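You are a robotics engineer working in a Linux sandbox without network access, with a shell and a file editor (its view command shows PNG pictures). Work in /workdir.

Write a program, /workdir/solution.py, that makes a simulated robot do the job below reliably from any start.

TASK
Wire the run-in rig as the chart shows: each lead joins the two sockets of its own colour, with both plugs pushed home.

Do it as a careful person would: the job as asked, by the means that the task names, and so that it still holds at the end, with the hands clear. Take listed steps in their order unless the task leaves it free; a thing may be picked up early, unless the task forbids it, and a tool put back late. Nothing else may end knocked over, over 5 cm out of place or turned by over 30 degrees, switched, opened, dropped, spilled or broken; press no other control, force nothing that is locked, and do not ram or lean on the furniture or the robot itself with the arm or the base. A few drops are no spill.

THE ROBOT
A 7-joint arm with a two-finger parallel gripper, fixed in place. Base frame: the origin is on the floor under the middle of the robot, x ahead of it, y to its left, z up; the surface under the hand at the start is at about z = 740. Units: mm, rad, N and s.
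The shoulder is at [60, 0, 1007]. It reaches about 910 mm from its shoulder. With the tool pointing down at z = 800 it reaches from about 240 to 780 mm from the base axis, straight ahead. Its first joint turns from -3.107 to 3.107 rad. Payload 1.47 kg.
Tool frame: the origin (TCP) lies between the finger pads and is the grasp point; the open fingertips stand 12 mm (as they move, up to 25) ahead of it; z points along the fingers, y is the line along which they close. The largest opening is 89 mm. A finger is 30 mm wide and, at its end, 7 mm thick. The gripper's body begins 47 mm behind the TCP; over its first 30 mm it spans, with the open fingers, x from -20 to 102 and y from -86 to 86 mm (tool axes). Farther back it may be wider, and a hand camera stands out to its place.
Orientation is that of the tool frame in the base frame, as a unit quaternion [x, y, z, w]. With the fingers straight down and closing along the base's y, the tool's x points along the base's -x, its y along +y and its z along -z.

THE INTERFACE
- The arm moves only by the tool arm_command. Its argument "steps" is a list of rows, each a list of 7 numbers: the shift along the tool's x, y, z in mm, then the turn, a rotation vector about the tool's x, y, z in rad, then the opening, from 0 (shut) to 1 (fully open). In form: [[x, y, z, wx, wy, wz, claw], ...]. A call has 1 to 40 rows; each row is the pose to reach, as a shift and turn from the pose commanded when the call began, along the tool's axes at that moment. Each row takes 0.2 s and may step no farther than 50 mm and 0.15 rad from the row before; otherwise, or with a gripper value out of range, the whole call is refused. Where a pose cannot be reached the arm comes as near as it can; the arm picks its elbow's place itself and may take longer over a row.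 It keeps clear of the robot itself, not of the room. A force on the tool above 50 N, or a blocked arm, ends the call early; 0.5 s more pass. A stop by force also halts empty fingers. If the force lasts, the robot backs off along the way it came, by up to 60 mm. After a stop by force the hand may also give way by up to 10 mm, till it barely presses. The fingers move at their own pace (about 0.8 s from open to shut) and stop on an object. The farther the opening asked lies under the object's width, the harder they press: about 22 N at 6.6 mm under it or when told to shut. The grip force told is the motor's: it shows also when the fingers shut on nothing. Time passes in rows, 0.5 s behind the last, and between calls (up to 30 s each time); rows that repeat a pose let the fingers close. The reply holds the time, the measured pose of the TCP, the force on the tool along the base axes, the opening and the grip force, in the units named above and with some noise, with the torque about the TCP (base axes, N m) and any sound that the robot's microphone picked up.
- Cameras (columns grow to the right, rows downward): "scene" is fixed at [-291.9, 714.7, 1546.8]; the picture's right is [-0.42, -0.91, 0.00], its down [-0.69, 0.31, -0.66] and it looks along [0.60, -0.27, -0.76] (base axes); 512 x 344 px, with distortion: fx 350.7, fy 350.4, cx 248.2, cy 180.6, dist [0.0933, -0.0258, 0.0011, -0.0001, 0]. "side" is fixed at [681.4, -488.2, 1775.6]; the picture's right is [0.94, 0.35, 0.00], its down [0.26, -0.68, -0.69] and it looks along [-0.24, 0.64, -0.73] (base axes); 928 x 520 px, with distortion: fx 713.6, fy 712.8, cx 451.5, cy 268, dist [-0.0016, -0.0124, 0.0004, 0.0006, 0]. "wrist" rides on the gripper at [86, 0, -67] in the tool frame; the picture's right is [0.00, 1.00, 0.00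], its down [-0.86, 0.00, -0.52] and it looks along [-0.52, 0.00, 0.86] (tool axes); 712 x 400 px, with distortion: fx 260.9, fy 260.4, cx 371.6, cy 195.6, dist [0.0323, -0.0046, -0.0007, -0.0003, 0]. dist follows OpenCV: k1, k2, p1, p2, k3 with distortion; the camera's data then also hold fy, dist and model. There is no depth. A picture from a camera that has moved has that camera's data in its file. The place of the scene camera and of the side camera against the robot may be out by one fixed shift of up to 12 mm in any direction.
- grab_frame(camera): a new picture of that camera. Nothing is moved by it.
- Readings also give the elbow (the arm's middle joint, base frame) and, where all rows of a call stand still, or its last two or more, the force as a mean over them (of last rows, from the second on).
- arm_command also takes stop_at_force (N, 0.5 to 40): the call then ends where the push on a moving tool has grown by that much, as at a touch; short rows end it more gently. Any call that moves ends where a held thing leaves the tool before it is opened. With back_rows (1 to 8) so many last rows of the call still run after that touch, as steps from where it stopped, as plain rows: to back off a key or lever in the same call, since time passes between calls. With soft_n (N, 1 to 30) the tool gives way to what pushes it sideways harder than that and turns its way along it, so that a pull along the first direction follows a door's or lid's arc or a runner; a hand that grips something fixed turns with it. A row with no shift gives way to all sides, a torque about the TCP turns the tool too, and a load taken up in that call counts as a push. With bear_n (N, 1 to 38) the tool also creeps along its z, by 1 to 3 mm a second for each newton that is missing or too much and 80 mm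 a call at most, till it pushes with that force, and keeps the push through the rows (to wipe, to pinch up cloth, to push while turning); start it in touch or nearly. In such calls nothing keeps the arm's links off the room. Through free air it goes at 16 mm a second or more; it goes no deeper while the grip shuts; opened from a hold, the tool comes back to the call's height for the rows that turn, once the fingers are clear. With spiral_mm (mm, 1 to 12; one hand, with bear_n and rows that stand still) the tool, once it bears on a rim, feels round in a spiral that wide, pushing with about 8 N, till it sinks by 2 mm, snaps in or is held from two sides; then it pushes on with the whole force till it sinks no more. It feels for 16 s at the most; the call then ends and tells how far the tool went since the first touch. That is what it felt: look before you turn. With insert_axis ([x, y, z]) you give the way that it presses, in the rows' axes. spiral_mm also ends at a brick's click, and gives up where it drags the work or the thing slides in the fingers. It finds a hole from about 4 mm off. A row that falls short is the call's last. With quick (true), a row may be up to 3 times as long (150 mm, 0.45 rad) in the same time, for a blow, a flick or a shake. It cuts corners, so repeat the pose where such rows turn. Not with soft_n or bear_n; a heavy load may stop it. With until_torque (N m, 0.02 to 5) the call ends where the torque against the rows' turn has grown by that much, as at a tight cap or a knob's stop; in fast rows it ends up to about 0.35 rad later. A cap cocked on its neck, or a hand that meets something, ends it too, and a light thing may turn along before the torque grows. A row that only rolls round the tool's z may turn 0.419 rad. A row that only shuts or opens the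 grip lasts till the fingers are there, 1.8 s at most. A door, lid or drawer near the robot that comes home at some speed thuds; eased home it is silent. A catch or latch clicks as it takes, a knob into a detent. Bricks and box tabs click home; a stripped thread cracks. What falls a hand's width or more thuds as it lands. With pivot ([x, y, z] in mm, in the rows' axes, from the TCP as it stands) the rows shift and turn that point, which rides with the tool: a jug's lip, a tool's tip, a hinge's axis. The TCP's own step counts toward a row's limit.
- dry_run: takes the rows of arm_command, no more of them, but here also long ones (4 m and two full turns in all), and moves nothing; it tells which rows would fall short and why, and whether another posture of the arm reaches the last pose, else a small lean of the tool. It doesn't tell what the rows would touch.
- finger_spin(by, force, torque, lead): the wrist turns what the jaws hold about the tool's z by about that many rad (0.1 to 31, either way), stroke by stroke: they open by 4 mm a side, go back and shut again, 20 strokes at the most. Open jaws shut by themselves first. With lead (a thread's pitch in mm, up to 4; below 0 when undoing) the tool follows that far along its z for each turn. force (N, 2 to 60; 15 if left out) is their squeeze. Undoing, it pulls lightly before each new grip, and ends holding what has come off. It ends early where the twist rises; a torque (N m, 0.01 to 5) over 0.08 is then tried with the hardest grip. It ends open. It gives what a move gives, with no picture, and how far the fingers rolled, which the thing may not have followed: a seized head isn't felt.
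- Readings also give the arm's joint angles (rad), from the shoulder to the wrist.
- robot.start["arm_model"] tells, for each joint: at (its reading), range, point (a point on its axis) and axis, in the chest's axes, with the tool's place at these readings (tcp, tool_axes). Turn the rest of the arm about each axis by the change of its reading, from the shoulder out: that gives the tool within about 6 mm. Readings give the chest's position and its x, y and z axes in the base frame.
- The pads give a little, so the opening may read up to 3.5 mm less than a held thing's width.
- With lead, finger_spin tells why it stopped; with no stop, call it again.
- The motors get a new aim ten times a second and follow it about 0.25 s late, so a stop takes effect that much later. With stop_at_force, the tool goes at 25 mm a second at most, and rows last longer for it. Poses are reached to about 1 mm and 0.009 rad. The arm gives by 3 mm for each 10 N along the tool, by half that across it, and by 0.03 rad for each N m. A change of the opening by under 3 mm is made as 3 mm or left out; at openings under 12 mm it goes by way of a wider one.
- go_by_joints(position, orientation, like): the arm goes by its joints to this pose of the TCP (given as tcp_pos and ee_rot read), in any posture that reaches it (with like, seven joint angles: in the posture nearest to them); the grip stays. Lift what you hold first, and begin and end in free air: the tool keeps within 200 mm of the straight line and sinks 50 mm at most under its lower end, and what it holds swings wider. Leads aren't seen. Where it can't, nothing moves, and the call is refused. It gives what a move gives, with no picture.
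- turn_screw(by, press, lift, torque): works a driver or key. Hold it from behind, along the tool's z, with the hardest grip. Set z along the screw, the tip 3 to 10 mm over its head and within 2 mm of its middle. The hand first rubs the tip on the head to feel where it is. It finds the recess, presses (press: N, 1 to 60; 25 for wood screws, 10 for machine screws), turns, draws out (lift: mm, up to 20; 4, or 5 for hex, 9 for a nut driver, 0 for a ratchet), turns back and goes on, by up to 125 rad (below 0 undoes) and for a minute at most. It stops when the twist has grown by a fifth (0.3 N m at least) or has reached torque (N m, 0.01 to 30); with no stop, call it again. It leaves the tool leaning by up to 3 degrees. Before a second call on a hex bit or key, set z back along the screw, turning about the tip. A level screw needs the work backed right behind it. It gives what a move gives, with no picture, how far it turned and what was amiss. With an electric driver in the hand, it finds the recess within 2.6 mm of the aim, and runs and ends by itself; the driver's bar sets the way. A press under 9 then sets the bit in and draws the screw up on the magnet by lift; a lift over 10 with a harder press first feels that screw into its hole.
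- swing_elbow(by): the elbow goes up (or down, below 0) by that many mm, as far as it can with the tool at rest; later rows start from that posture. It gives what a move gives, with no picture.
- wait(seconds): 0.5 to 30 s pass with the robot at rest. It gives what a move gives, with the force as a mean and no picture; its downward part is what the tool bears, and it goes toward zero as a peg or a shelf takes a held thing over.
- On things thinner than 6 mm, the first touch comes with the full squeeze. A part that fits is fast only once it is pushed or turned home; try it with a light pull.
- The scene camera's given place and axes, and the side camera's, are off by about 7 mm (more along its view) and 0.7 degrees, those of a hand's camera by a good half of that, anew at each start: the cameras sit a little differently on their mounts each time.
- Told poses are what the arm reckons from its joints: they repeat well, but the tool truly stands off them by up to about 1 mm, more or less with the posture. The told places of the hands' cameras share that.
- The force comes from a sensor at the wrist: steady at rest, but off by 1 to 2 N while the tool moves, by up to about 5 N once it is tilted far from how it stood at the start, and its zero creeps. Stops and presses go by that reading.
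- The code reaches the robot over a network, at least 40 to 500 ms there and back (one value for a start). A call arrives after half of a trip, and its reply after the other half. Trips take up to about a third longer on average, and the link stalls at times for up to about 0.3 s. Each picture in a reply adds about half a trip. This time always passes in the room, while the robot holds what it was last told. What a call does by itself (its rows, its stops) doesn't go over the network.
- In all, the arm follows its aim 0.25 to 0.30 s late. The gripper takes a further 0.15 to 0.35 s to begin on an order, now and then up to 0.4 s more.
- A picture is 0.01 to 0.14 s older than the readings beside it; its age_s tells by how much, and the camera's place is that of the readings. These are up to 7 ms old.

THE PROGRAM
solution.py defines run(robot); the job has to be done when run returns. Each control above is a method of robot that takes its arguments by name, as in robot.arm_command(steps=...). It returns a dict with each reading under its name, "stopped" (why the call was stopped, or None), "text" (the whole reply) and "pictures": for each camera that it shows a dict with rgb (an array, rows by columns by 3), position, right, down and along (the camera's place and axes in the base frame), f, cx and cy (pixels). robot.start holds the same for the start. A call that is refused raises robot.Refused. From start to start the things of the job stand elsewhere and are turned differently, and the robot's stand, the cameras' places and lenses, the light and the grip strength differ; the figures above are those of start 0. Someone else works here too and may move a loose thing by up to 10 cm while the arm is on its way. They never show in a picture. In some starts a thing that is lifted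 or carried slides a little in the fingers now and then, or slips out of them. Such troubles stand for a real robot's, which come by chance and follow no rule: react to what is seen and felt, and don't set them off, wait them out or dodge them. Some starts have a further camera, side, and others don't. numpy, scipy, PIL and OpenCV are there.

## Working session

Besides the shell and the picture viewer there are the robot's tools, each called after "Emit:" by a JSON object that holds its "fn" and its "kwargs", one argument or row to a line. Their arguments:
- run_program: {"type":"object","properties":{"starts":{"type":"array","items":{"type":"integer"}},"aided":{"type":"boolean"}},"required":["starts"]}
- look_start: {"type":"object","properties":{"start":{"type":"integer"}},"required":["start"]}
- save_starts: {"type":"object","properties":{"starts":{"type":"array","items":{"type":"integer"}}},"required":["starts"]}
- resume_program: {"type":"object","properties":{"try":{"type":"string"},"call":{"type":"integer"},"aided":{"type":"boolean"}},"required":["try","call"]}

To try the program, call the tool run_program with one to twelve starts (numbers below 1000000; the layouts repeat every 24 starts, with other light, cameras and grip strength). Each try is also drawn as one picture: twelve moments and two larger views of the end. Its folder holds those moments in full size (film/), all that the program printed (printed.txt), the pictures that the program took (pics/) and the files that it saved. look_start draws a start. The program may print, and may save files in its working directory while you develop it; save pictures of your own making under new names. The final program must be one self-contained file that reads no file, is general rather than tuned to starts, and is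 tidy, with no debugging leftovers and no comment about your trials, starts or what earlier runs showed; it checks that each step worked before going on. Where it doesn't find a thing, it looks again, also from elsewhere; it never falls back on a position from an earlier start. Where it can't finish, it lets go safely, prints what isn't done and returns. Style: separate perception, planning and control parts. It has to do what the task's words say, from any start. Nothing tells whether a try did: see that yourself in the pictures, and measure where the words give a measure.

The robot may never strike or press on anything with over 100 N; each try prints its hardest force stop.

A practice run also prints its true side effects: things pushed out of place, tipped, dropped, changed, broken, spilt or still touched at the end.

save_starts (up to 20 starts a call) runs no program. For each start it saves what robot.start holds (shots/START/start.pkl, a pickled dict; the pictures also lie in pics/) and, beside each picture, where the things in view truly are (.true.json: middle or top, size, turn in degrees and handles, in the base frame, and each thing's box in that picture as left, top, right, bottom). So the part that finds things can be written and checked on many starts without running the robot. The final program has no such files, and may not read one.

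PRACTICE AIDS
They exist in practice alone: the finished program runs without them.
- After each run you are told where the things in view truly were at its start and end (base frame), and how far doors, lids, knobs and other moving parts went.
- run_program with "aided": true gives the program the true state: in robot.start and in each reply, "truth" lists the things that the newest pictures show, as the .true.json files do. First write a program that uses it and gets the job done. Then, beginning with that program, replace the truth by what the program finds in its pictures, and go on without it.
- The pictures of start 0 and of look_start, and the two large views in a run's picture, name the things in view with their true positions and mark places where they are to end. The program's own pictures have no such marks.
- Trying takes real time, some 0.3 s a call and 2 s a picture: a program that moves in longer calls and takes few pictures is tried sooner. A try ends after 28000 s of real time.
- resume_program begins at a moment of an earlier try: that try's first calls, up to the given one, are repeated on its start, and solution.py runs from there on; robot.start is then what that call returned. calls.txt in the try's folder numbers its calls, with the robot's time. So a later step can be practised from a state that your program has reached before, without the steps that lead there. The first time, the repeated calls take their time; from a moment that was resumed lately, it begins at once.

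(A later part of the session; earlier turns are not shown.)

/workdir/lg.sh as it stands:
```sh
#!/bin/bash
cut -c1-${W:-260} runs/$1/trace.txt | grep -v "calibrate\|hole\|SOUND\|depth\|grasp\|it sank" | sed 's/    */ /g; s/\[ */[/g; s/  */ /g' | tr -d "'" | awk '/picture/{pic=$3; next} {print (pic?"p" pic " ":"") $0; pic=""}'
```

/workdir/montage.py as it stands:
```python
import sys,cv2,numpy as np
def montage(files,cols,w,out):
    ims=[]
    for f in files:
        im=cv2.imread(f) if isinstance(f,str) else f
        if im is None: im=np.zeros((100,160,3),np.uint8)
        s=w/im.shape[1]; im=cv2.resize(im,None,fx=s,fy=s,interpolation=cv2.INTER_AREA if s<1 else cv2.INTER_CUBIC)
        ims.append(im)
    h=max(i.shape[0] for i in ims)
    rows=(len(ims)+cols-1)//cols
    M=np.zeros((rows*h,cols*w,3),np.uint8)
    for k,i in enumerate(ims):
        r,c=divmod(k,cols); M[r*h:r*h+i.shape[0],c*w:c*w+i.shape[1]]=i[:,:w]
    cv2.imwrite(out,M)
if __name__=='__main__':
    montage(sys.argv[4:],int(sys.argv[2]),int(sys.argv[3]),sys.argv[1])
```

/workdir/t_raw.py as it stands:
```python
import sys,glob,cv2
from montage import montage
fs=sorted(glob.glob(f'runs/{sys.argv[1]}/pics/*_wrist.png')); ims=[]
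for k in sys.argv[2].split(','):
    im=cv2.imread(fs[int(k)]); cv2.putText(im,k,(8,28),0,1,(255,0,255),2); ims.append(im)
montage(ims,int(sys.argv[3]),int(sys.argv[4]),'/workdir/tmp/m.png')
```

```bash
cd /workdir && for r in 76 77 79 80; do echo == $r; W=200 ./lg.sh 015_start$r | grep  "SETBACK\|STOP\|set down\|cord,\|end,\|TUG" | cut -c1-150 | head -28; done
```

```text
== 76
 111.5 pick (cord, set 50, 26.0, 0.8, lean 0, STAGE, , 0.0 6.0 6.0, [0. 2.5])
 201.0 pick (cord, set 90, 26.0, 0.8, lean 0, STAGE, , 0.0 6.8 6.8, [0. 2.8])
 211.4 pick (cord, set 90, 26.0, 0.8, lean 0, STAGE, , 0.0 6.8 6.8, [0. 2.8])
 218.7 set down [-120. -280. 6.5] h0
 344.6 SETBACK could not get over a plug
 348.0 SETBACK a blue plug is not where it was seen
 421.0 SETBACK a black plug is not where it was seen
 441.3 SETBACK a black plug is not where it was seen
 596.1 pick (cord, set 50, 26.0, 0.8, lean 0, STAGE, , 6.6 12.6 12.6, [0. 2.7])
 605.3 pick (cord, set 115, 26.0, 0.8, lean 0, STAGE, , 4.5 11.7 12.7, [-1. 3.])
 615.4 SETBACK no way to grip a black plug
 625.7 pick (cord, set 127, 26.0, 0.8, lean 12, STAGE, , 0.7 8.3 9.8, [-0. -2.9])
 641.3 SETBACK could not get over a plug
 641.3 pick (cord, set 127, 26.0, 0.8, lean 12, STAGE, , 3.7 11.3 12.3, [-0. -2.9])
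 651.2 SETBACK could not get over a plug
 651.2 pick (cord, set 110, 26.0, 0.8, lean 22, STAGE, , 4.9 12.1 14.0, [-0.1 -2.5])
 676.1 SETBACK missed a black plug
 676.1 pick (cord, set 127, 26.0, 0.8, lean 12, STAGE, , 6.7 14.3 15.3, [-0. -2.9])
 686.1 SETBACK a black plug is not where it was seen
 710.2 pick (cord, set 123, 21.0, 0.8, lean 0, STAGE, , 4.5 12.1 12.1, [0. -2.6])
 716.4 pick (cord, set 123, 21.0, 0.8, lean 0, STAGE, , 4.5 12.1 12.1, [0. -2.6])
 727.6 set down [-100. 80. 6.5] h-30
 735.4 STOP call 251 force [2.4, 3.5, 0.6] 3.5
 771.1 pick (cord, set 70, 26.0, 0.8, lean 0, STAGE, , 6.1 12.5 12.5, [-0.2 3. ])
 779.0 SETBACK a black plug is not where it was seen
 794.8 pick (cord, set 50, 26.0, 0.8, lean 0, STAGE, , 3.7 9.7 9.7, [-0.3 3. ])
 810.8 set down [-180. 120. 6.5] h0
 818.7 STOP call 283 force [0.1, 0.2, 0.0] 3.3
== 77
 197.3 pick (end, set 5, 26.0, 5.3, lean 0, STAGE, , 1.0 6.0 7.0, [0. 2.4])
 276.4 SETBACK could not get over a plug
 507.8 pick (end, set 5, 26.0, 5.3, lean 0, STAGE, , 2.5 7.5 7.5, [0. 2.7])
 519.3 pick (end, set 5, 21.0, 1.5, lean 6, STAGE, , 0.0 5.9 5.9, [0. 2.6])
 536.2 set down [-100. 180. 6.5] h0
 624.9 pick (cord, set 108, 26.0, 0.8, lean 0, STAGE, , 3.8 11.0 12.0, [-1. 3.])
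 644.0 set down [-180. -160. 6.5] h65
 653.0 STOP call 202 force [0.6, 4.3, 0.8] 3.1
 672.6 pick (cord, set 120, 26.0, 0.8, lean 0, STAGE, , 7.1 13.9 13.9, [0. 2.9])
 686.5 set down [-180. -100. 6.5] h65
 695.0 STOP call 217 force [-0.1, 2.0, 0.7] 2.3
 703.3 pick (cord, set 89, 26.0, 0.8, lean 0, STAGE, , 7.0 13.8 13.8, [0. 1.7])
 713.5 pick (cord, set 89, 26.0, 0.8, lean 0, STAGE, , 8.5 15.3 15.3, [0. 1.7])
 719.7 STOP call 226 force [-0.9, 0.0, 1.3] 24.4
 721.9 set down [-140. 20. 6.5] h-30
 738.8 STOP call 228 force [3.3, 0.9, 0.2] 3.1
 743.4 STOP call 230 force [-0.7, -0.6, 1.9] 3.1
 766.4 SETBACK could not get over a plug
 774.2 SETBACK could not get over a plug
 782.2 SETBACK could not get over a plug
 790.2 SETBACK could not get over a plug
 790.2 pick (end, set 15, 26.0, 1.5, lean 0, STAGE, back, 0.4 6.4 6.9, [0. 0.1])
 798.0 SETBACK could not get over a plug
 805.9 SETBACK could not get over a plug
 805.9 pick (end, set 5, 26.0, 5.3, lean 0, STAGE, , 4.0 9.0 9.1, [-0.4 3. ])
 813.9 SETBACK could not get over a plug
 821.9 SETBACK could not get over a plug
 821.9 pick (end, set 15, 26.0, 1.5, lean 0, STAGE, back, 3.4 9.4 9.9, [0. 0.1])
== 79
 486.6 pick (cord, set 69, 26.0, 0.8, lean 0, STAGE, , 0.0 6.4 6.4, [0. 2.1])
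 496.6 SETBACK a yellow plug is not where it was seen
 506.6 pick (cord, set 127, 26.0, 0.8, lean 0, STAGE, , 0.0 7.6 7.6, [0. 1.9])
 513.6 SETBACK a yellow plug is not where it was seen
 522.6 pick (cord, set 126, 26.0, 0.8, lean 0, STAGE, , 0.0 7.6 7.6, [0. 2.])
 529.3 SETBACK a yellow plug is not where it was seen
 552.8 SETBACK a yellow plug is not where it was seen
 564.5 pick (cord, set 90, 26.0, 0.8, lean 0, STAGE, , 0.0 6.8 6.8, [0. 1.8])
 580.7 set down [-100. 0. 6.5] h30
 597.5 SETBACK a plug slipped out of the fingers
 607.4 STOP call 212 force [3.5, 0.7, -3.2] 24.3
 614.7 pick (cord, set 93, 26.0, 0.8, lean 0, STAGE, , 0.1 7.3 7.8, [0. 2.2])
 623.7 pick (cord, set 87, 21.0, 0.8, lean 0, STAGE, , 0.7 8.3 8.3, [0. 2.2])
 635.1 set down [-100. 0. 6.5] h30
 657.7 STOP call 229 force [-0.1, 0.0, 0.1] 23.5
 669.4 SETBACK a yellow plug is not where it was seen
== 80
 284.0 set down [-100. 140. 6.5] h0
 290.8 STOP call 99 force [1.0, 0.5, 0.7] 12.9
 440.9 pick (cord, set 70, 26.0, 0.8, lean 0, STAGE, , 0.2 6.6 7.3, [-0.5 3. ])
 451.1 pick (cord, set 70, 26.0, 0.8, lean 0, STAGE, , 0.1 6.5 6.6, [-0.5 3. ])
 458.2 set down [-180. -140. 6.5] h65
 467.6 STOP call 165 force [0.6, 4.3, 0.1] 2.7
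 500.4 STOP call 177 force [3.0, 2.8, -3.2] 14.1
 501.8 STOP call 178 force [-1.5, -0.2, -0.5] 13.7
 502.5 STOP call 179 force [0.1, -0.3, -0.5] 0.0
 534.4 STOP call 192 force [0.2, -0.5, 0.8] 20.9
 539.5 SETBACK missed a green plug
 564.6 SETBACK missed a green plug
 640.6 STOP call 232 force [3.1, 2.9, -4.0] 13.3
 644.2 STOP call 234 force [-0.2, -0.4, 0.6] 13.3
 668.2 SETBACK missed a green plug
 723.1 STOP call 267 stopped in row 1: the force on the tool passed its limit at 96 N (the readings are from after the stop); the commanded pose is no
 730.5 SETBACK missed a green plug
 730.5 pick (cord, set 70, 26.0, 0.8, lean 0, STAGE, , 0.0 6.4 6.4, [-0. 3.])
 739.2 pick (cord, set 70, 26.0, 0.8, lean 0, STAGE, , 0.0 6.4 6.4, [-0.1 3. ])
 746.0 set down [-160. 20. 6.5] h65
```

```bash
cd /workdir && W=220 ./lg.sh 015_start80 | awk '{t=($1 ~ /^p/)?$2:$1} t>330 && t<700' | grep -v " gap " | cut -c1-180; python3 t_raw.py 015_start80 32,34,35,36,38,40,42,45,46,47,48,52 3 600
```

```text
p25  338.6 loose ; kept 5
 338.6 MOVE (red, [-97.7 131. 6.8] h-21, 0.74, 2) [gre>yel]
 338.6 pick (body, set 8, 26.0, 1.5, lean 0, direct, , 0.2 0.2 0.2, [0. -2.5])
p26  349.4 loose *red [-96.8 133.2 6.8] h-15 0.99 ; kept 4
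 349.4 pick (body, set 8, 26.0, 1.5, lean 0, direct, , 0.1 0.1 0.1, [0. -2.6])
 356.8 shut 12.9
p27  364.6 pin [-0.4 0. 0.2] pitch 0.5
p28  376.6 loose ; kept 4
 376.6 MOVE (green, [-115.4 21.2 6.8] h6, 0.98, 5) [gre>yel]
 376.6 pick (body, set 8, 26.0, 1.5, lean 0, direct, , 0.3 0.3 0.4, [0.4 -3. ])
p29  387.4 loose *gre [-115.1 20.5 6.6] h6 0.99 | *gre [-105.2 -94.1 6.7] h5 0.98 ; kept 2
 387.4 pick (body, set 8, 26.0, 1.5, lean 0, direct, , 0.0 0.0 0.2, [0.4 -3. ])
 395.4 shut 13.3
p30  405.0 pin [-0.7 0. 0.2] pitch 0.8
 414.7 SPIRAL
p31  422.1 loose ; kept 3
 422.1 MOVE (green, [-105.2 -94.1 6.7] h5, 0.73, 8) [gre>yel]
 422.1 pick (body, set 8, 26.0, 5.3, lean 0, direct, , 5.5 5.5 6.0, [0. 2.9])
 439.1 by joints [0.988, 0.19, -0.391, 1.855, 0.084, 1.112, 2.829]
p32  440.9 loose *gre [-98.6 -104.6 6.6] h-1 0.96 ; kept 2
 440.9 pick (cord, set 70, 26.0, 0.8, lean 0, STAGE, , 0.2 6.6 7.3, [-0.5 3. ])
p33  451.1 loose *gre [-99.8 -105.1 6.7] h-1 0.84 ; kept 2
 451.1 pick (cord, set 70, 26.0, 0.8, lean 0, STAGE, , 0.1 6.5 6.6, [-0.5 3. ])
 458.2 shut 2.7
 458.2 set down [-180. -140. 6.5] h65
 467.6 STOP call 165 force [0.6, 4.3, 0.1] 2.7
p34  476.7 loose *yel [-105.5 -50.1 6.4] h14 0.94 | *gre [-133.1 -108.5 6.6] h50 0.99 ; kept 1
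 476.7 MOVE (green, [-133.1 -108.5 6.6] h50, 0.99, 8) [gre>yel]
 476.7 pick (body, set 8, 26.0, 5.3, lean 0, direct, , 5.5 5.5 5.5, [0. 2.1])
p35  485.5 loose *gre [-132.4 -107.9 6.5] h50 0.99 ; kept 2
 485.5 pick (body, set 8, 26.0, 5.3, lean 0, direct, , 5.5 5.5 5.5, [0. 2.1])
 496.5 shut 14.4
 500.4 STOP call 177 force [3.0, 2.8, -3.2] 14.1
 501.8 STOP call 178 force [-1.5, -0.2, -0.5] 13.7
 502.5 STOP call 179 force [0.1, -0.3, -0.5] 0.0
p36  505.8 loose *yel [-105.9 -50. 6.6] h13 0.98 ; kept 1
p37  514.8 loose *yel [-105.8 -48.9 6.5] h12 0.99 | *gre [-93.1 57. 6.7] h-34 0.90 ; kept 1
 514.8 search green True
 514.8 MOVE (green, [-93.1 57. 6.7] h-34, 0.90, 8) [gre>yel]
 514.8 pick (body, set 8, 21.0, 5.3, lean 0, direct, , 4.7 5.1 6.1, [0. -2.4])
 527.0 by joints [0.747, 0.218, 0.195, 1.81, -0.049, 1.117, -2.382]
p38  528.9 loose *gre [-91.6 58.8 6.7] h-27 0.87 ; kept 2
 528.9 pick (body, set 8, 21.0, 5.3, lean 0, direct, , 5.7 6.1 6.7, [0. -2.5])
 534.4 STOP call 192 force [0.2, -0.5, 0.8] 20.9
p39  539.5 loose *yel [-138.4 63.3 6.9] h11 0.98 | *yel [-103.9 -46.2 6.9] h11 0.98 | *gre [-84.4 73.8 7.2] h-1 0.87 ; kept 0
 539.5 SETBACK missed a green plug
 539.5 MOVE (green, [-84.4 73.8 7.2] h-1, 0.87, 8) [gre>yel]
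 539.5 pick (body, set 15, 26.0, 5.3, lean 0, direct, , 4.0 4.9 5.4, [0. -3.])
p40  549.8 loose *gre [-84.7 73.5 7. ] h-1 0.88 ; kept 2
 549.8 pick (body, set 15, 26.0, 5.3, lean 0, direct, , 5.2 6.1 6.6, [0. -3.])
 557.7 shut 0.0
p41  564.6 loose *yel [-140.9 62.7 6.9] h12 0.98 | *yel [-104.7 -46.1 7.1] h11 0.98 | *gre [-83.2 76.4 6.9] h3 0.87 ; kept 0
 564.6 SETBACK missed a green plug
 564.6 MOVE (yellow, [-104.7 -46.1 7.1] h11, 0.98, 7) [gre>yel]
 564.6 pick (body, set 8, 26.0, 1.5, lean 0, direct, , 1.6 1.6 2.1, [0. 2.9])
 581.1 by joints [1.105, 0.18, -0.414, 1.871, 0.08, 1.11, 2.813]
p42  582.9 loose *yel [-105.1 -47.8 6.8] h12 0.98 | *yel [-142.1 60.7 7. ] h11 0.98 ; kept 1
 582.9 pick (body, set 8, 26.0, 1.5, lean 0, direct, , 1.8 1.8 1.8, [0. 2.9])
 591.5 shut 12.9
p43  602.6 pin [-0.5 0. -0.2] pitch 0.0
 612.2 SPIRAL
p44  619.9 loose ; kept 2
 619.9 MOVE (green, [-83.2 76.4 6.9] h3, 0.87, 8) [gre>yel]
 619.9 pick (body, set 15, 26.0, 5.3, lean 0, direct, , 7.0 7.9 8.0, [-0.5 3. ])
p45  629.1 loose *gre [-83.6 76.9 7. ] h5 0.88 ; kept 1
 629.1 pick (body, set 15, 26.0, 5.3, lean 0, direct, , 7.0 7.9 8.0, [-0.4 3. ])
 637.0 shut 13.3
 640.6 STOP call 232 force [3.1, 2.9, -4.0] 13.3
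 644.2 STOP call 234 force [-0.2, -0.4, 0.6] 13.3
p46  648.0 loose *yel [-128.8 39. 7. ] h73 0.98 | *gre [-88.7 68.5 6.7] h17 0.90 ; kept 0
 648.0 MOVE (green, [-88.7 68.5 6.7] h17, 0.90, 8) [gre>yel]
 648.0 pick (body, set 8, 26.0, 5.3, lean 0, direct, , 4.0 4.0 4.0, [0. 3.])
p47  653.5 loose *gre [-89.1 68.5 6.9] h17 0.89 ; kept 1
 653.5 pick (body, set 8, 21.0, 5.3, lean 0, direct, , 2.9 3.3 3.3, [0. 3.])
 661.4 shut 3.0
p48  668.2 loose *yel [-120.8 30.7 7.1] h63 0.98 | *gre [-93. 67.2 6.6] h-142 0.63 ; kept 0
 668.2 SETBACK missed a green plug
 668.2 MOVE (yellow, [-120.8 30.7 7.1] h63, 0.98, 4) [gre>yel]
 668.2 pick (body, set 8, 26.0, 1.5, lean 0, direct, , 0.0 0.0 0.0, [0. 2.1])
p49  679.8 loose *yel [-120.8 29.7 6.7] h63 0.99 ; kept 1
 679.8 pick (body, set 8, 26.0, 5.3, lean 0, direct, , 2.5 2.5 2.5, [0. 2.1])
 687.4 shut 12.9
p50  696.0 pin [-0.5 0. -0.8] pitch -0.9
```

View /workdir/tmp/m.png

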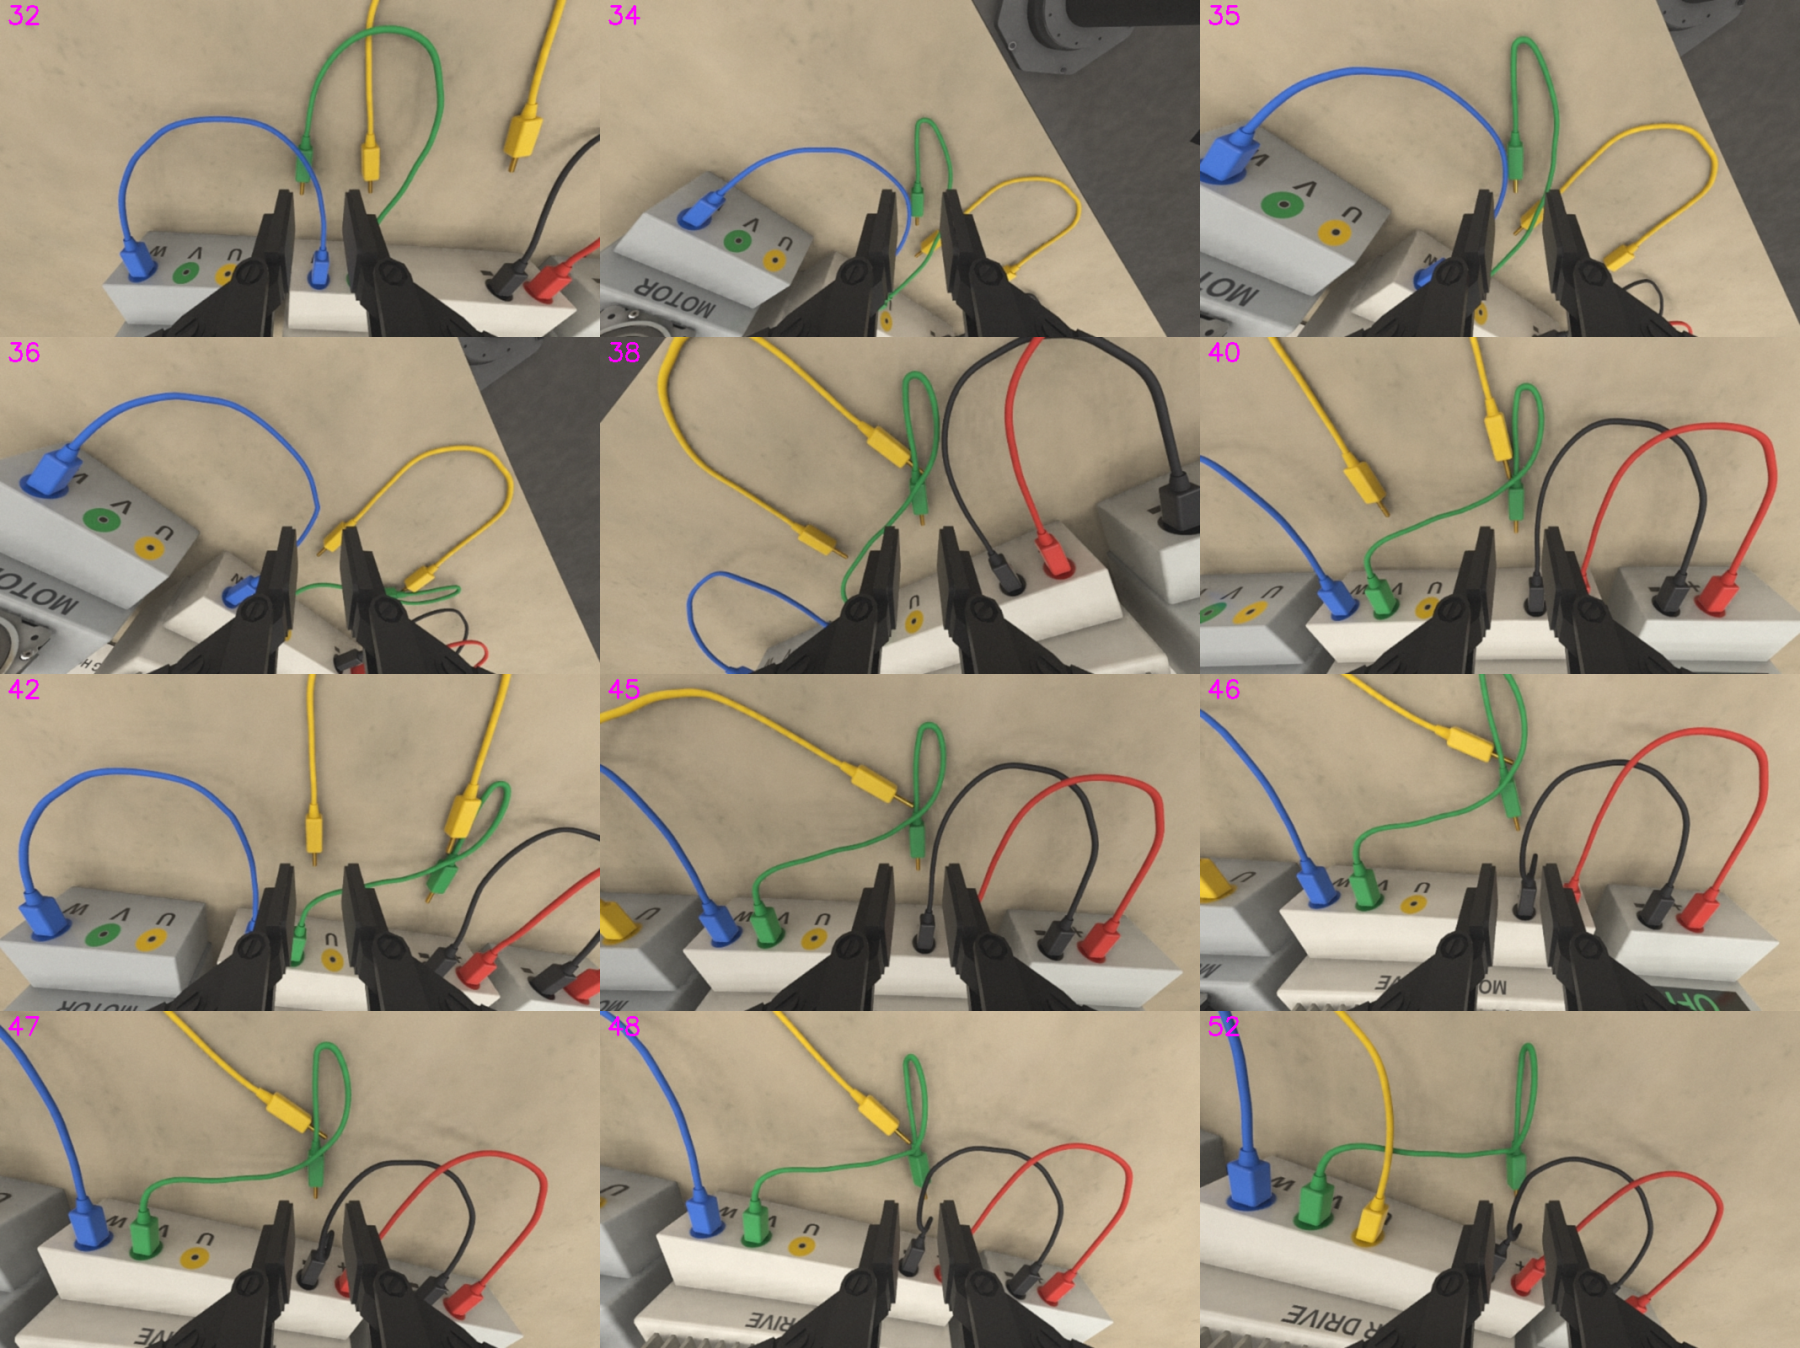

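```bash
cd /workdir && W=220 ./lg.sh 015_start76 | awk '{t=($1 ~ /^p/)?$2:$1} t>370 && t<880' | grep -v " gap \| pin " | cut -c1-150 | head -90; python3 t_raw.py 015_start76 29,30,31,33,34,42,43,44,47,53,57,61 3 600
```

```text
 380.3 by joints [0.707, 1.058, -1.4, 1.169, 1.035, 1.628, 3.061]
p26  382.2 loose *blu [-110.7 -312.7 6.8] h-65 0.99 ; kept 4
 382.2 pick (body, set 15, 26.0, 1.5, lean 0, direct, , 0.0 0.9 1.5, [-1.1 3. ])
 389.7 shut 12.8
p28  411.6 loose ; kept 4
 411.6 MOVE (black, [-29. 153.7 6.4] h22, 0.88, 3) [red>bla]
 411.6 pick (body, set 8, 26.0, 1.5, lean 6, direct, , 0.0 0.5 0.5, [0. 2.7])
p29  421.0 loose *bla [-76.8 259.1 6.8] h24 0.96 ; kept 3
 421.0 SETBACK a black plug is not where it was seen
p30  432.5 loose *red [-120.6 321.5 6.6] h-10 0.99 | *red [-145.9 204. 6.7] h-15 0.97 | *bla [-77.1 259.6 6.6] h24 0.99 | *bla [-29.2 154.3 6.6] h24 0
 432.5 search black True
 432.5 MOVE (black, [-29.2 154.3 6.6] h24, 0.66, 3) [red>bla]
 432.5 pick (body, set 8, 26.0, 1.5, lean 6, direct, , 0.0 0.5 0.5, [0. 2.7])
p31  441.3 loose *bla [-76.9 258.9 7.1] h24 0.94 ; kept 3
 441.3 SETBACK a black plug is not where it was seen
p32  451.9 loose *red [-120.9 321.4 6.7] h-11 0.98 | *red [-145.7 203.8 6.7] h-15 0.98 | *bla [-77.2 260. 6.6] h24 0.95 ; kept 0
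 451.9 search black True
 451.9 MOVE (red, [-145.7 203.8 6.7] h-15, 0.98, 2) [red>bla]
 451.9 pick (body, set 8, 26.0, 5.3, lean 0, direct, , 1.0 1.0 1.6, [0. -2.7])
 467.0 by joints [1.4, -0.127, -0.442, 2.201, -0.061, 1.059, -2.676]
p33  468.9 loose *red [-120.7 320.9 7.2] h-12 0.99 | *red [-145.3 203.7 6.8] h-15 0.98 ; kept 1
 468.9 pick (body, set 8, 26.0, 5.3, lean 0, direct, , 1.0 1.0 1.1, [0. -2.7])
 476.7 shut 12.8
p35  500.0 loose *bla [-76.4 258.8 7.5] h24 0.94 | *bla [-28.8 153.9 7.1] h24 0.40 ; kept 1
 500.0 MOVE (black, [-76.4 258.8 7.5] h24, 0.94, 1) [red>bla]
 500.0 pick (body, set 8, 26.0, 1.5, lean 0, direct, , 0.0 0.0 0.2, [0.6 -3. ])
p36  510.1 loose *bla [-76.9 259.3 7. ] h24 0.92 ; kept 2
 510.1 pick (body, set 8, 26.0, 1.5, lean 0, direct, , 0.0 0.0 0.2, [0.6 -3. ])
 518.6 shut 13.2
p38  539.8 loose *bla [-29.2 153.5 6.8] h26 0.42 ; kept 1
 539.8 MOVE (red, [-120.7 320.9 7.2] h-12, 0.74, 0) [red>bla]
 539.8 pick (body, set 8, 26.0, 1.5, lean 0, direct, , 0.0 0.0 0.0, [0. -2.5])
p39  549.8 loose *red [-112.4 319.7 7.5] h53 0.99 ; kept 1
 549.8 pick (body, set 8, 26.0, 1.5, lean 0, direct, , 0.0 0.0 1.2, [0. 2.6])
 564.1 by joints [1.171, 0.089, -0.024, 1.969, 0.002, 1.086, 2.571]
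p40  566.0 loose *red [-112.4 319.7 7.2] h54 0.99 ; kept 1
 566.0 pick (body, set 8, 26.0, 1.5, lean 0, direct, , 0.0 0.0 0.2, [0. 2.6])
 573.5 shut 12.8
p42  596.1 loose *bla [-29.1 154.5 6.2] h27 0.37 ; kept 0
 596.1 MOVE (black, [-29.1 154.5 6.2] h27, 0.37, 3) []
 596.1 pick (cord, set 50, 26.0, 0.8, lean 0, STAGE, , 6.6 12.6 12.6, [0. 2.7])
p43  605.3 loose *bla [-31.1 151.9 6.6] h27 0.30 ; kept 0
 605.3 pick (cord, set 115, 26.0, 0.8, lean 0, STAGE, , 4.5 11.7 12.7, [-1. 3.])
p44  615.4 loose *bla [-28.8 153.4 6.7] h27 0.40 ; kept 0
 615.4 pick None
 615.4 SETBACK no way to grip a black plug
 615.4 MOVE None []
p45  625.7 loose *bla [105.3 675.5 6.7] h-2 0.52 ; kept 0
 625.7 search black True
 625.7 MOVE (black, [105.3 675.5 6.7] h-2, 0.52, 3) []
 625.7 pick (cord, set 127, 26.0, 0.8, lean 12, STAGE, , 0.7 8.3 9.8, [-0. -2.9])
 639.9 by joints [1.412, 0.775, 0.38, 1.059, -0.358, 1.159, -2.714]
 641.3 SHORT call 221
 641.3 SETBACK could not get over a plug
 641.3 MOVE (black, [105.3 675.5 6.7] h-2, 0.52, 3) []
 641.3 pick (cord, set 127, 26.0, 0.8, lean 12, STAGE, , 3.7 11.3 12.3, [-0. -2.9])
 647.6 SHORT call 222
 650.0 by joints [1.375, 0.785, 0.452, 1.058, -0.412, 1.171, -2.688]
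 651.2 SHORT call 225
 651.2 SETBACK could not get over a plug
 651.2 MOVE (black, [105.3 675.5 6.7] h-2, 0.52, 3) []
 651.2 pick (cord, set 110, 26.0, 0.8, lean 22, STAGE, , 4.9 12.1 14.0, [-0.1 -2.5])
p46  660.8 loose ; kept 1
 669.9 shut 0.0
p47  676.1 loose ; kept 1
 676.1 SETBACK missed a black plug
 676.1 MOVE (black, [105.3 675.5 6.7] h-2, 0.39, 3) []
 676.1 pick (cord, set 127, 26.0, 0.8, lean 12, STAGE, , 6.7 14.3 15.3, [-0. -2.9])
p48  686.1 loose ; kept 1
 686.1 SETBACK a black plug is not where it was seen
 697.2 SHORT call 236
 700.2 SHORT call 238
 703.1 SHORT call 240
p49  710.2 loose *bla [-28.1 153.3 6.6] h27 0.42 ; kept 0
 710.2 search black True
 710.2 MOVE (black, [-28.1 153.3 6.6] h27, 0.42, 3) []
 710.2 pick (cord, set 123, 21.0, 0.8, lean 0, STAGE, , 4.5 12.1 12.1, [0. -2.6])
p50  716.4 loose *bla [-29.3 153.7 6.8] h27 0.35 ; kept 0
 716.4 pick (cord, set 123, 21.0, 0.8, lean 0, STAGE, , 4.5 12.1 12.1, [0. -2.6])
 727.6 shut 3.5
 727.6 set down [-100. 80. 6.5] h-30
 735.4 STOP call 251 force [2.4, 3.5, 0.6] 3.5
p51  745.0 loose ; kept 0
p52  752.6 loose ; kept 0
 752.6 search black True
p53  757.1 loose ; kept 0
 757.1 search black True
 757.1 MOVE None []
 769.6 by joints [0.525, -0.023, -0.045, 2.103, -0.002, 1.059, 2.834]
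p54  771.1 loose *bla [-32.4 132. 6.6] h-2 0.82 ; kept 0
```

View /workdir/tmp/m.png

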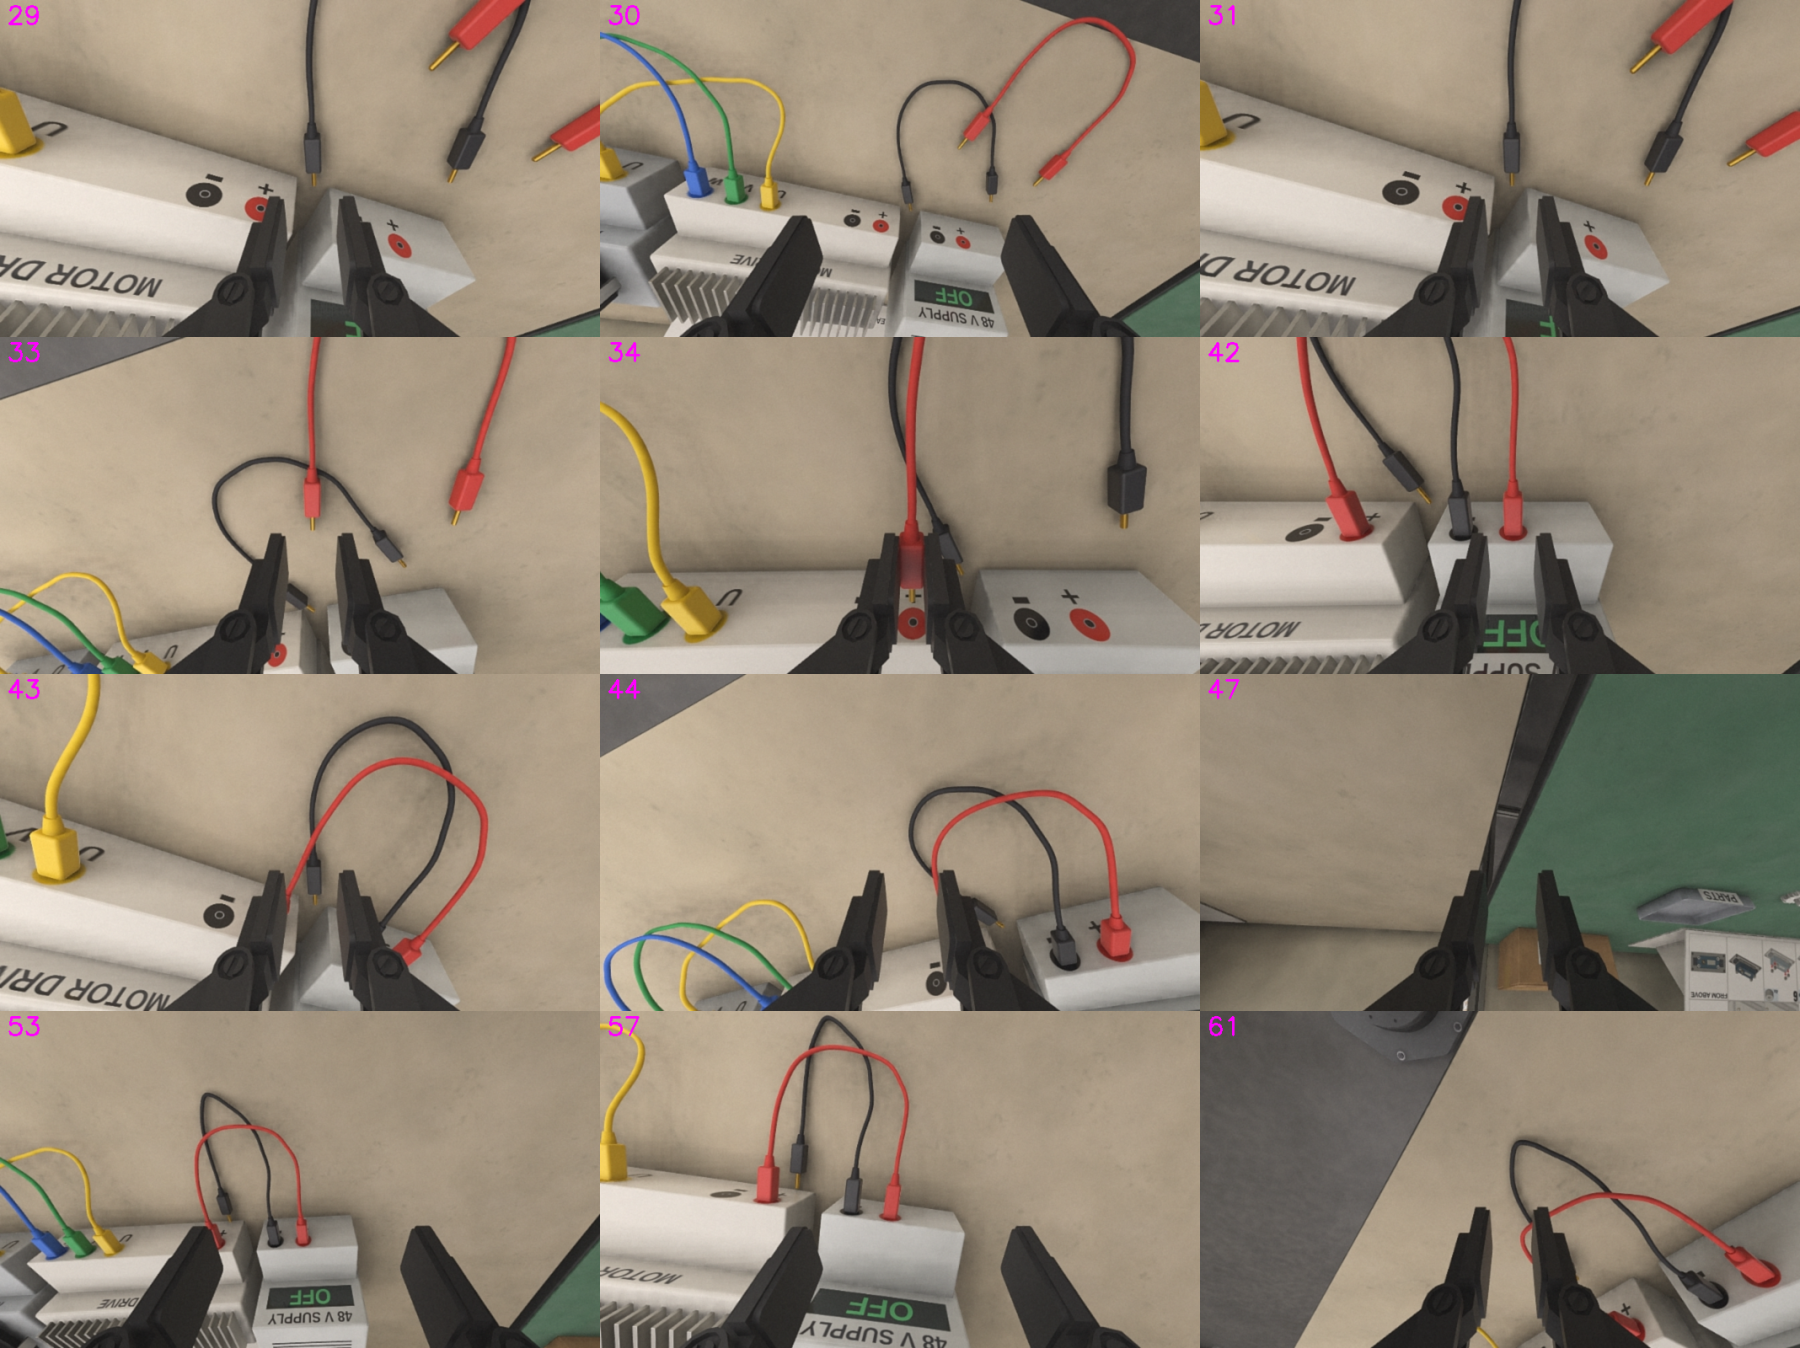

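```bash
cd /workdir && cat rp.py; cat t_why.py; cat montage.py; grep -n "calibrate" runs/015_start76/trace.txt | tail -1
```

```text
"""Helpers to look at recorded runs."""
import pickle,sys,re,glob
exec(''.join(open(f'/workdir/parts/{p}.py').read() for p in ('p0_head','p1_see','p2_plan','p3_do')))
from montage import montage
np.set_printoptions(precision=2,suppress=True,linewidth=200)
import json,os
class Run:
    def __init__(s,name):
        s.dir=f'/workdir/runs/{name}'; s.b=Bench()
        s.calls=[None]+sorted(int(os.path.basename(f).split('_')[0]) for f in glob.glob(s.dir+'/pics/*_wrist.png'))[1:]
        s.log=pickle.load(open(s.dir+'/log.pkl','rb')) if os.path.exists(s.dir+'/log.pkl') else None
        s.idx=[0]+[i for i,(a,_,_) in enumerate(s.log) if a=='grab_frame'] if s.log else None
    def truth(s,k): return s.log[s.idx[k]][2].get('truth',[])
    def pic(s,call):
        f=s.dir+'/pics/%03d_wrist'%call; return dict(json.load(open(f+'.json')),rgb=cv2.imread(f+'.png')[:,:,::-1])
    def view(s,k,opening=88.8):
        c=s.calls[k]; p=s.pic(c)
        if s.log:
            r=[r for n,kw,r in s.log[:s.idx[k]] if not isinstance(r,str) and 'tcp_pos' in r][-1]
            return s.b.view_of(p,Pose(r['tcp_pos'],Rotation.from_quat(r['ee_rot']).as_matrix()),r['opening'])
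        d0=pickle.load(open('/workdir/shots/0/start.pkl','rb')); t0=Pose(d0['tcp_pos'],Rotation.from_quat(d0['ee_rot']).as_matrix())
        cam=t0.inverse()*View(d0['pictures']['wrist'],None,0,np.zeros(6)).told
        return s.b.view_of(p,View(p,None,0,np.zeros(6)).told*cam.inverse(),opening)
    def cal(s,ks=range(1,6)):
        b=s.b; V=[]
        for k in ks:
            V.append(s.view(k))
            if len(V)==1:
                b.rig=find_rig(V[0]) or find_rig(b.view_of(s.pic(0),V[0].tool,88.8)); b.colour=bench_colour_in(V[0],b.rig); V[0].segment(b.colour)
            b.rig,b.mount,c,e=calibrate(V,b.rig,b.mount,12)
        return s
def bgr(v): return v.rgb[:,:,::-1].clip(0,255).astype(np.uint8).copy()
def zoom(v,centre,half,scale,poses=(),text='',img=None):
    u,w=np.round(centre).astype(int); hx,hy=half; u=np.clip(u,hx,v.shape[1]-hx); w=np.clip(w,hy,v.shape[0]-hy)
    im=bgr(v) if img is None else img
    c=cv2.resize(im[w-hy:w+hy,u-hx:u+hx],None,fx=scale,fy=scale,interpolation=cv2.INTER_CUBIC)
    for p in poses:
        for part in PLUG_PARTS: cv2.polylines(c,[cv2.convexHull(((v.project(p.to_base(part))-[u-hx,w-hy]+.5)*scale).astype(np.int32))],True,(255,255,255))
    cv2.putText(c,str(text),(3,16),0,.55,(255,0,255),2); return c
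def sheet(run,ks,cols=3,w=530):
    ims=[]
    for k in ks:
        im=bgr(run.view(k)); cv2.putText(im,str(k),(8,28),0,1,(255,0,255),2); ims.append(im)
    montage(ims,cols,w,'/workdir/tmp/m.png')
from rp import *
for name,pic,col,sock in eval(sys.argv[1]):
    r=Run(name).cal(); b=r.b
    for l in open(f'runs/{name}/trace.txt'):
        m=re.search(r'picture (\d+)',l)
        if m and int(m[1])==pic: break
        m=re.search(r'gap (\d) [-\d.]+',l)
        if m: b.seated.add(int(m[1]))
    v=r.view(pic); ps=b.update(v,[col]); p=min(ps,key=lambda p:np.linalg.norm((p.pose.p-v.tool.p)[:2]))
    K=Kinematics(r.log[0][2]); P=Planner(K,b)
    J=np.array([x for n,kw,x in r.log[:r.idx[pic]] if not isinstance(x,str) and 'tcp_pos' in x][-1]['joint angles'])
    G=P.grips_for(p); print(name,pic,len(p.cord))
    for g in G[:7]:
        k=P.plan_pick([g],sock,J)
        print('  ',g.part,round(np.linalg.norm((g.centre-g.spot.p)[:2])),g.opening,'back'*g.backwards,round(g.cost,1),round(g.crowding,1),k and round(k.cost,1))
import sys,cv2,numpy as np
def montage(files,cols,w,out):
    ims=[]
    for f in files:
        im=cv2.imread(f) if isinstance(f,str) else f
        if im is None: im=np.zeros((100,160,3),np.uint8)
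        s=w/im.shape[1]; im=cv2.resize(im,None,fx=s,fy=s,interpolation=cv2.INTER_AREA if s<1 else cv2.INTER_CUBIC)
        ims.append(im)
    h=max(i.shape[0] for i in ims)
    rows=(len(ims)+cols-1)//cols
    M=np.zeros((rows*h,cols*w,3),np.uint8)
    for k,i in enumerate(ims):
        r,c=divmod(k,cols); M[r*h:r*h+i.shape[0],c*w:c*w+i.shape[1]]=i[:,:w]
    cv2.imwrite(out,M)
if __name__=='__main__':
    montage(sys.argv[4:],int(sys.argv[2]),int(sys.argv[3]),sys.argv[1])
12:  38.8 calibrate [ 1.1 -1.2  7.5] [-0.1  0.   0.2] [566.8 310.6 739.9] [10, 4, 6, 7, 6, 3] 0.06
```

```bash
cd /workdir && W=220 ./lg.sh 015_start79 | awk '{t=($1 ~ /^p/)?$2:$1} t>400 && t<760' | grep -v " gap \| pin " | cut -c1-130 | head -75; python3 t_raw.py 015_start79 33,35,36,37,38,39,41,43,45,47,48,50 3 600
```

```text
p29  400.1 loose *yel [-85.4 53.3 7.4] h53 0.98 ; kept 2
 400.1 MOVE (black, [-150.9 126.5 6.8] h36, 0.98, 1) [yel>bla]
 400.1 pick (body, set 8, 26.0, 5.3, lean 0, direct, , 2.8 2.8 3.0, [0. 2.5])
p30  412.0 loose *bla [-150.8 125.6 6.6] h35 0.99 | *bla [-80.6 34.4 6.6] h35 0.66 ; kept 1
 412.0 pick (body, set 15, 26.0, 1.5, lean 0, direct, , 0.0 0.9 1.1, [0. 2.5])
 421.3 shut 12.7
p32  445.3 loose *bla [-72.5 13.4 6.9] h-29 0.84 | *yel [-83.9 54.4 7.9] h54 0.97 ; kept 0
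 445.3 MOVE (black, [-72.5 13.4 6.9] h-29, 0.84, 3) [yel>bla]
 445.3 pick (body, set 8, 26.0, 5.3, lean 0, direct, , 2.7 2.7 3.0, [-0.8 3. ])
p33  456.4 loose *bla [-72. 13.2 6.9] h-29 0.89 ; kept 1
 456.4 pick (body, set 8, 26.0, 5.3, lean 0, direct, , 1.0 1.0 1.3, [-0.8 3. ])
 464.9 shut 13.2
p35  486.6 loose ; kept 1
 486.6 MOVE (yellow, [-83.9 54.4 7.9] h54, 0.58, 4) []
 486.6 pick (cord, set 69, 26.0, 0.8, lean 0, STAGE, , 0.0 6.4 6.4, [0. 2.1])
p36  496.6 loose ; kept 1
 496.6 SETBACK a yellow plug is not where it was seen
p37  506.6 loose *yel [-20.6 160.1 6.6] h89 0.70 ; kept 0
 506.6 search yellow True
 506.6 MOVE (yellow, [-20.6 160.1 6.6] h89, 0.70, 4) []
 506.6 pick (cord, set 127, 26.0, 0.8, lean 0, STAGE, , 0.0 7.6 7.6, [0. 1.9])
p38  513.6 loose ; kept 1
 513.6 SETBACK a yellow plug is not where it was seen
p39  522.6 loose *yel [-20.5 134.9 6.7] h89 0.83 ; kept 0
 522.6 search yellow True
 522.6 MOVE (yellow, [-20.5 134.9 6.7] h89, 0.83, 4) []
 522.6 pick (cord, set 126, 26.0, 0.8, lean 0, STAGE, , 0.0 7.6 7.6, [0. 2.])
p40  529.3 loose ; kept 1
 529.3 SETBACK a yellow plug is not where it was seen
 529.3 MOVE None []
p41  538.7 loose ; kept 0
 538.7 search yellow True
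 538.7 MOVE None []
p42  543.8 loose *yel [-53.9 164.7 6.8] h86 0.63 ; kept 0
 543.8 search yellow True
 543.8 MOVE (yellow, [-53.9 164.7 6.8] h86, 0.63, 4) []
 543.8 pick (body, set 8, 26.0, 5.3, lean 0, direct, , 2.5 2.5 2.5, [0. 1.7])
p43  552.8 loose ; kept 1
 552.8 SETBACK a yellow plug is not where it was seen
 552.8 MOVE None []
p44  564.5 loose *yel [-51.4 132. 7. ] h81 0.63 ; kept 0
 564.5 search yellow True
 564.5 MOVE (yellow, [-51.4 132. 7. ] h81, 0.63, 4) []
 564.5 pick (cord, set 90, 26.0, 0.8, lean 0, STAGE, , 0.0 6.8 6.8, [0. 1.8])
p45  573.6 loose ; kept 1
 580.7 shut 2.4
 580.7 set down [-100. 0. 6.5] h30
p46  597.5 loose *yel [-94.1 -69.3 6.2] h57 0.72 ; kept 0
 597.5 SETBACK a plug slipped out of the fingers
 597.5 MOVE (yellow, [-94.1 -69.3 6.2] h57, 0.72, 4) []
 597.5 pick (body, set 8, 26.0, 5.3, lean 0, direct, , 10.5 10.5 10.5, [0. 1.7])
 607.4 STOP call 212 force [3.5, 0.7, -3.2] 24.3
p47  614.7 loose *yel [-69.3 -93.4 6.5] h-57 0.95 ; kept 0
 614.7 pick (cord, set 93, 26.0, 0.8, lean 0, STAGE, , 0.1 7.3 7.8, [0. 2.2])
p48  623.7 loose *yel [-68. -94.4 6.6] h-58 0.92 ; kept 0
 623.7 pick (cord, set 87, 21.0, 0.8, lean 0, STAGE, , 0.7 8.3 8.3, [0. 2.2])
 635.1 shut 2.7
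 635.1 set down [-100. 0. 6.5] h30
p49  650.6 loose *yel [-87.4 -15.3 6.6] h-144 0.74 ; kept 0
 650.6 MOVE (yellow, [-87.4 -15.3 6.6] h-144, 0.74, 4) []
 650.6 pick (body, set 22, 21.0, 1.5, lean 0, direct, , 0.0 2.9 3.7, [0. -0.9])
 657.7 STOP call 229 force [-0.1, 0.0, 0.1] 23.5
 667.5 by joints [0.55, 0.126, -0.049, 1.927, 0.003, 1.093, -0.916]
p50  669.4 loose ; kept 1
 669.4 SETBACK a yellow plug is not where it was seen
 681.9 by joints [0.314, 0.155, -0.086, 1.89, 0.016, 1.094, 2.655]
p51  683.4 loose *yel [-182.7 -50.7 6.5] h43 0.99 ; kept 0
 683.4 search yellow True
 683.4 MOVE (yellow, [-182.7 -50.7 6.5] h43, 0.99, 4) []
 683.4 pick (body, set 8, 26.0, 1.5, lean 0, direct, , 0.0 0.0 0.0, [0. 1.9])
p52  690.1 loose *yel [-183. -50.7 6.7] h43 0.99 ; kept 0
 690.1 pick (body, set 8, 26.0, 1.5, lean 0, direct, , 0.0 0.0 0.0, [0. 1.9])
 698.3 shut 12.7
p54  722.5 loose ; kept 0
 722.5 MOVE None []
```

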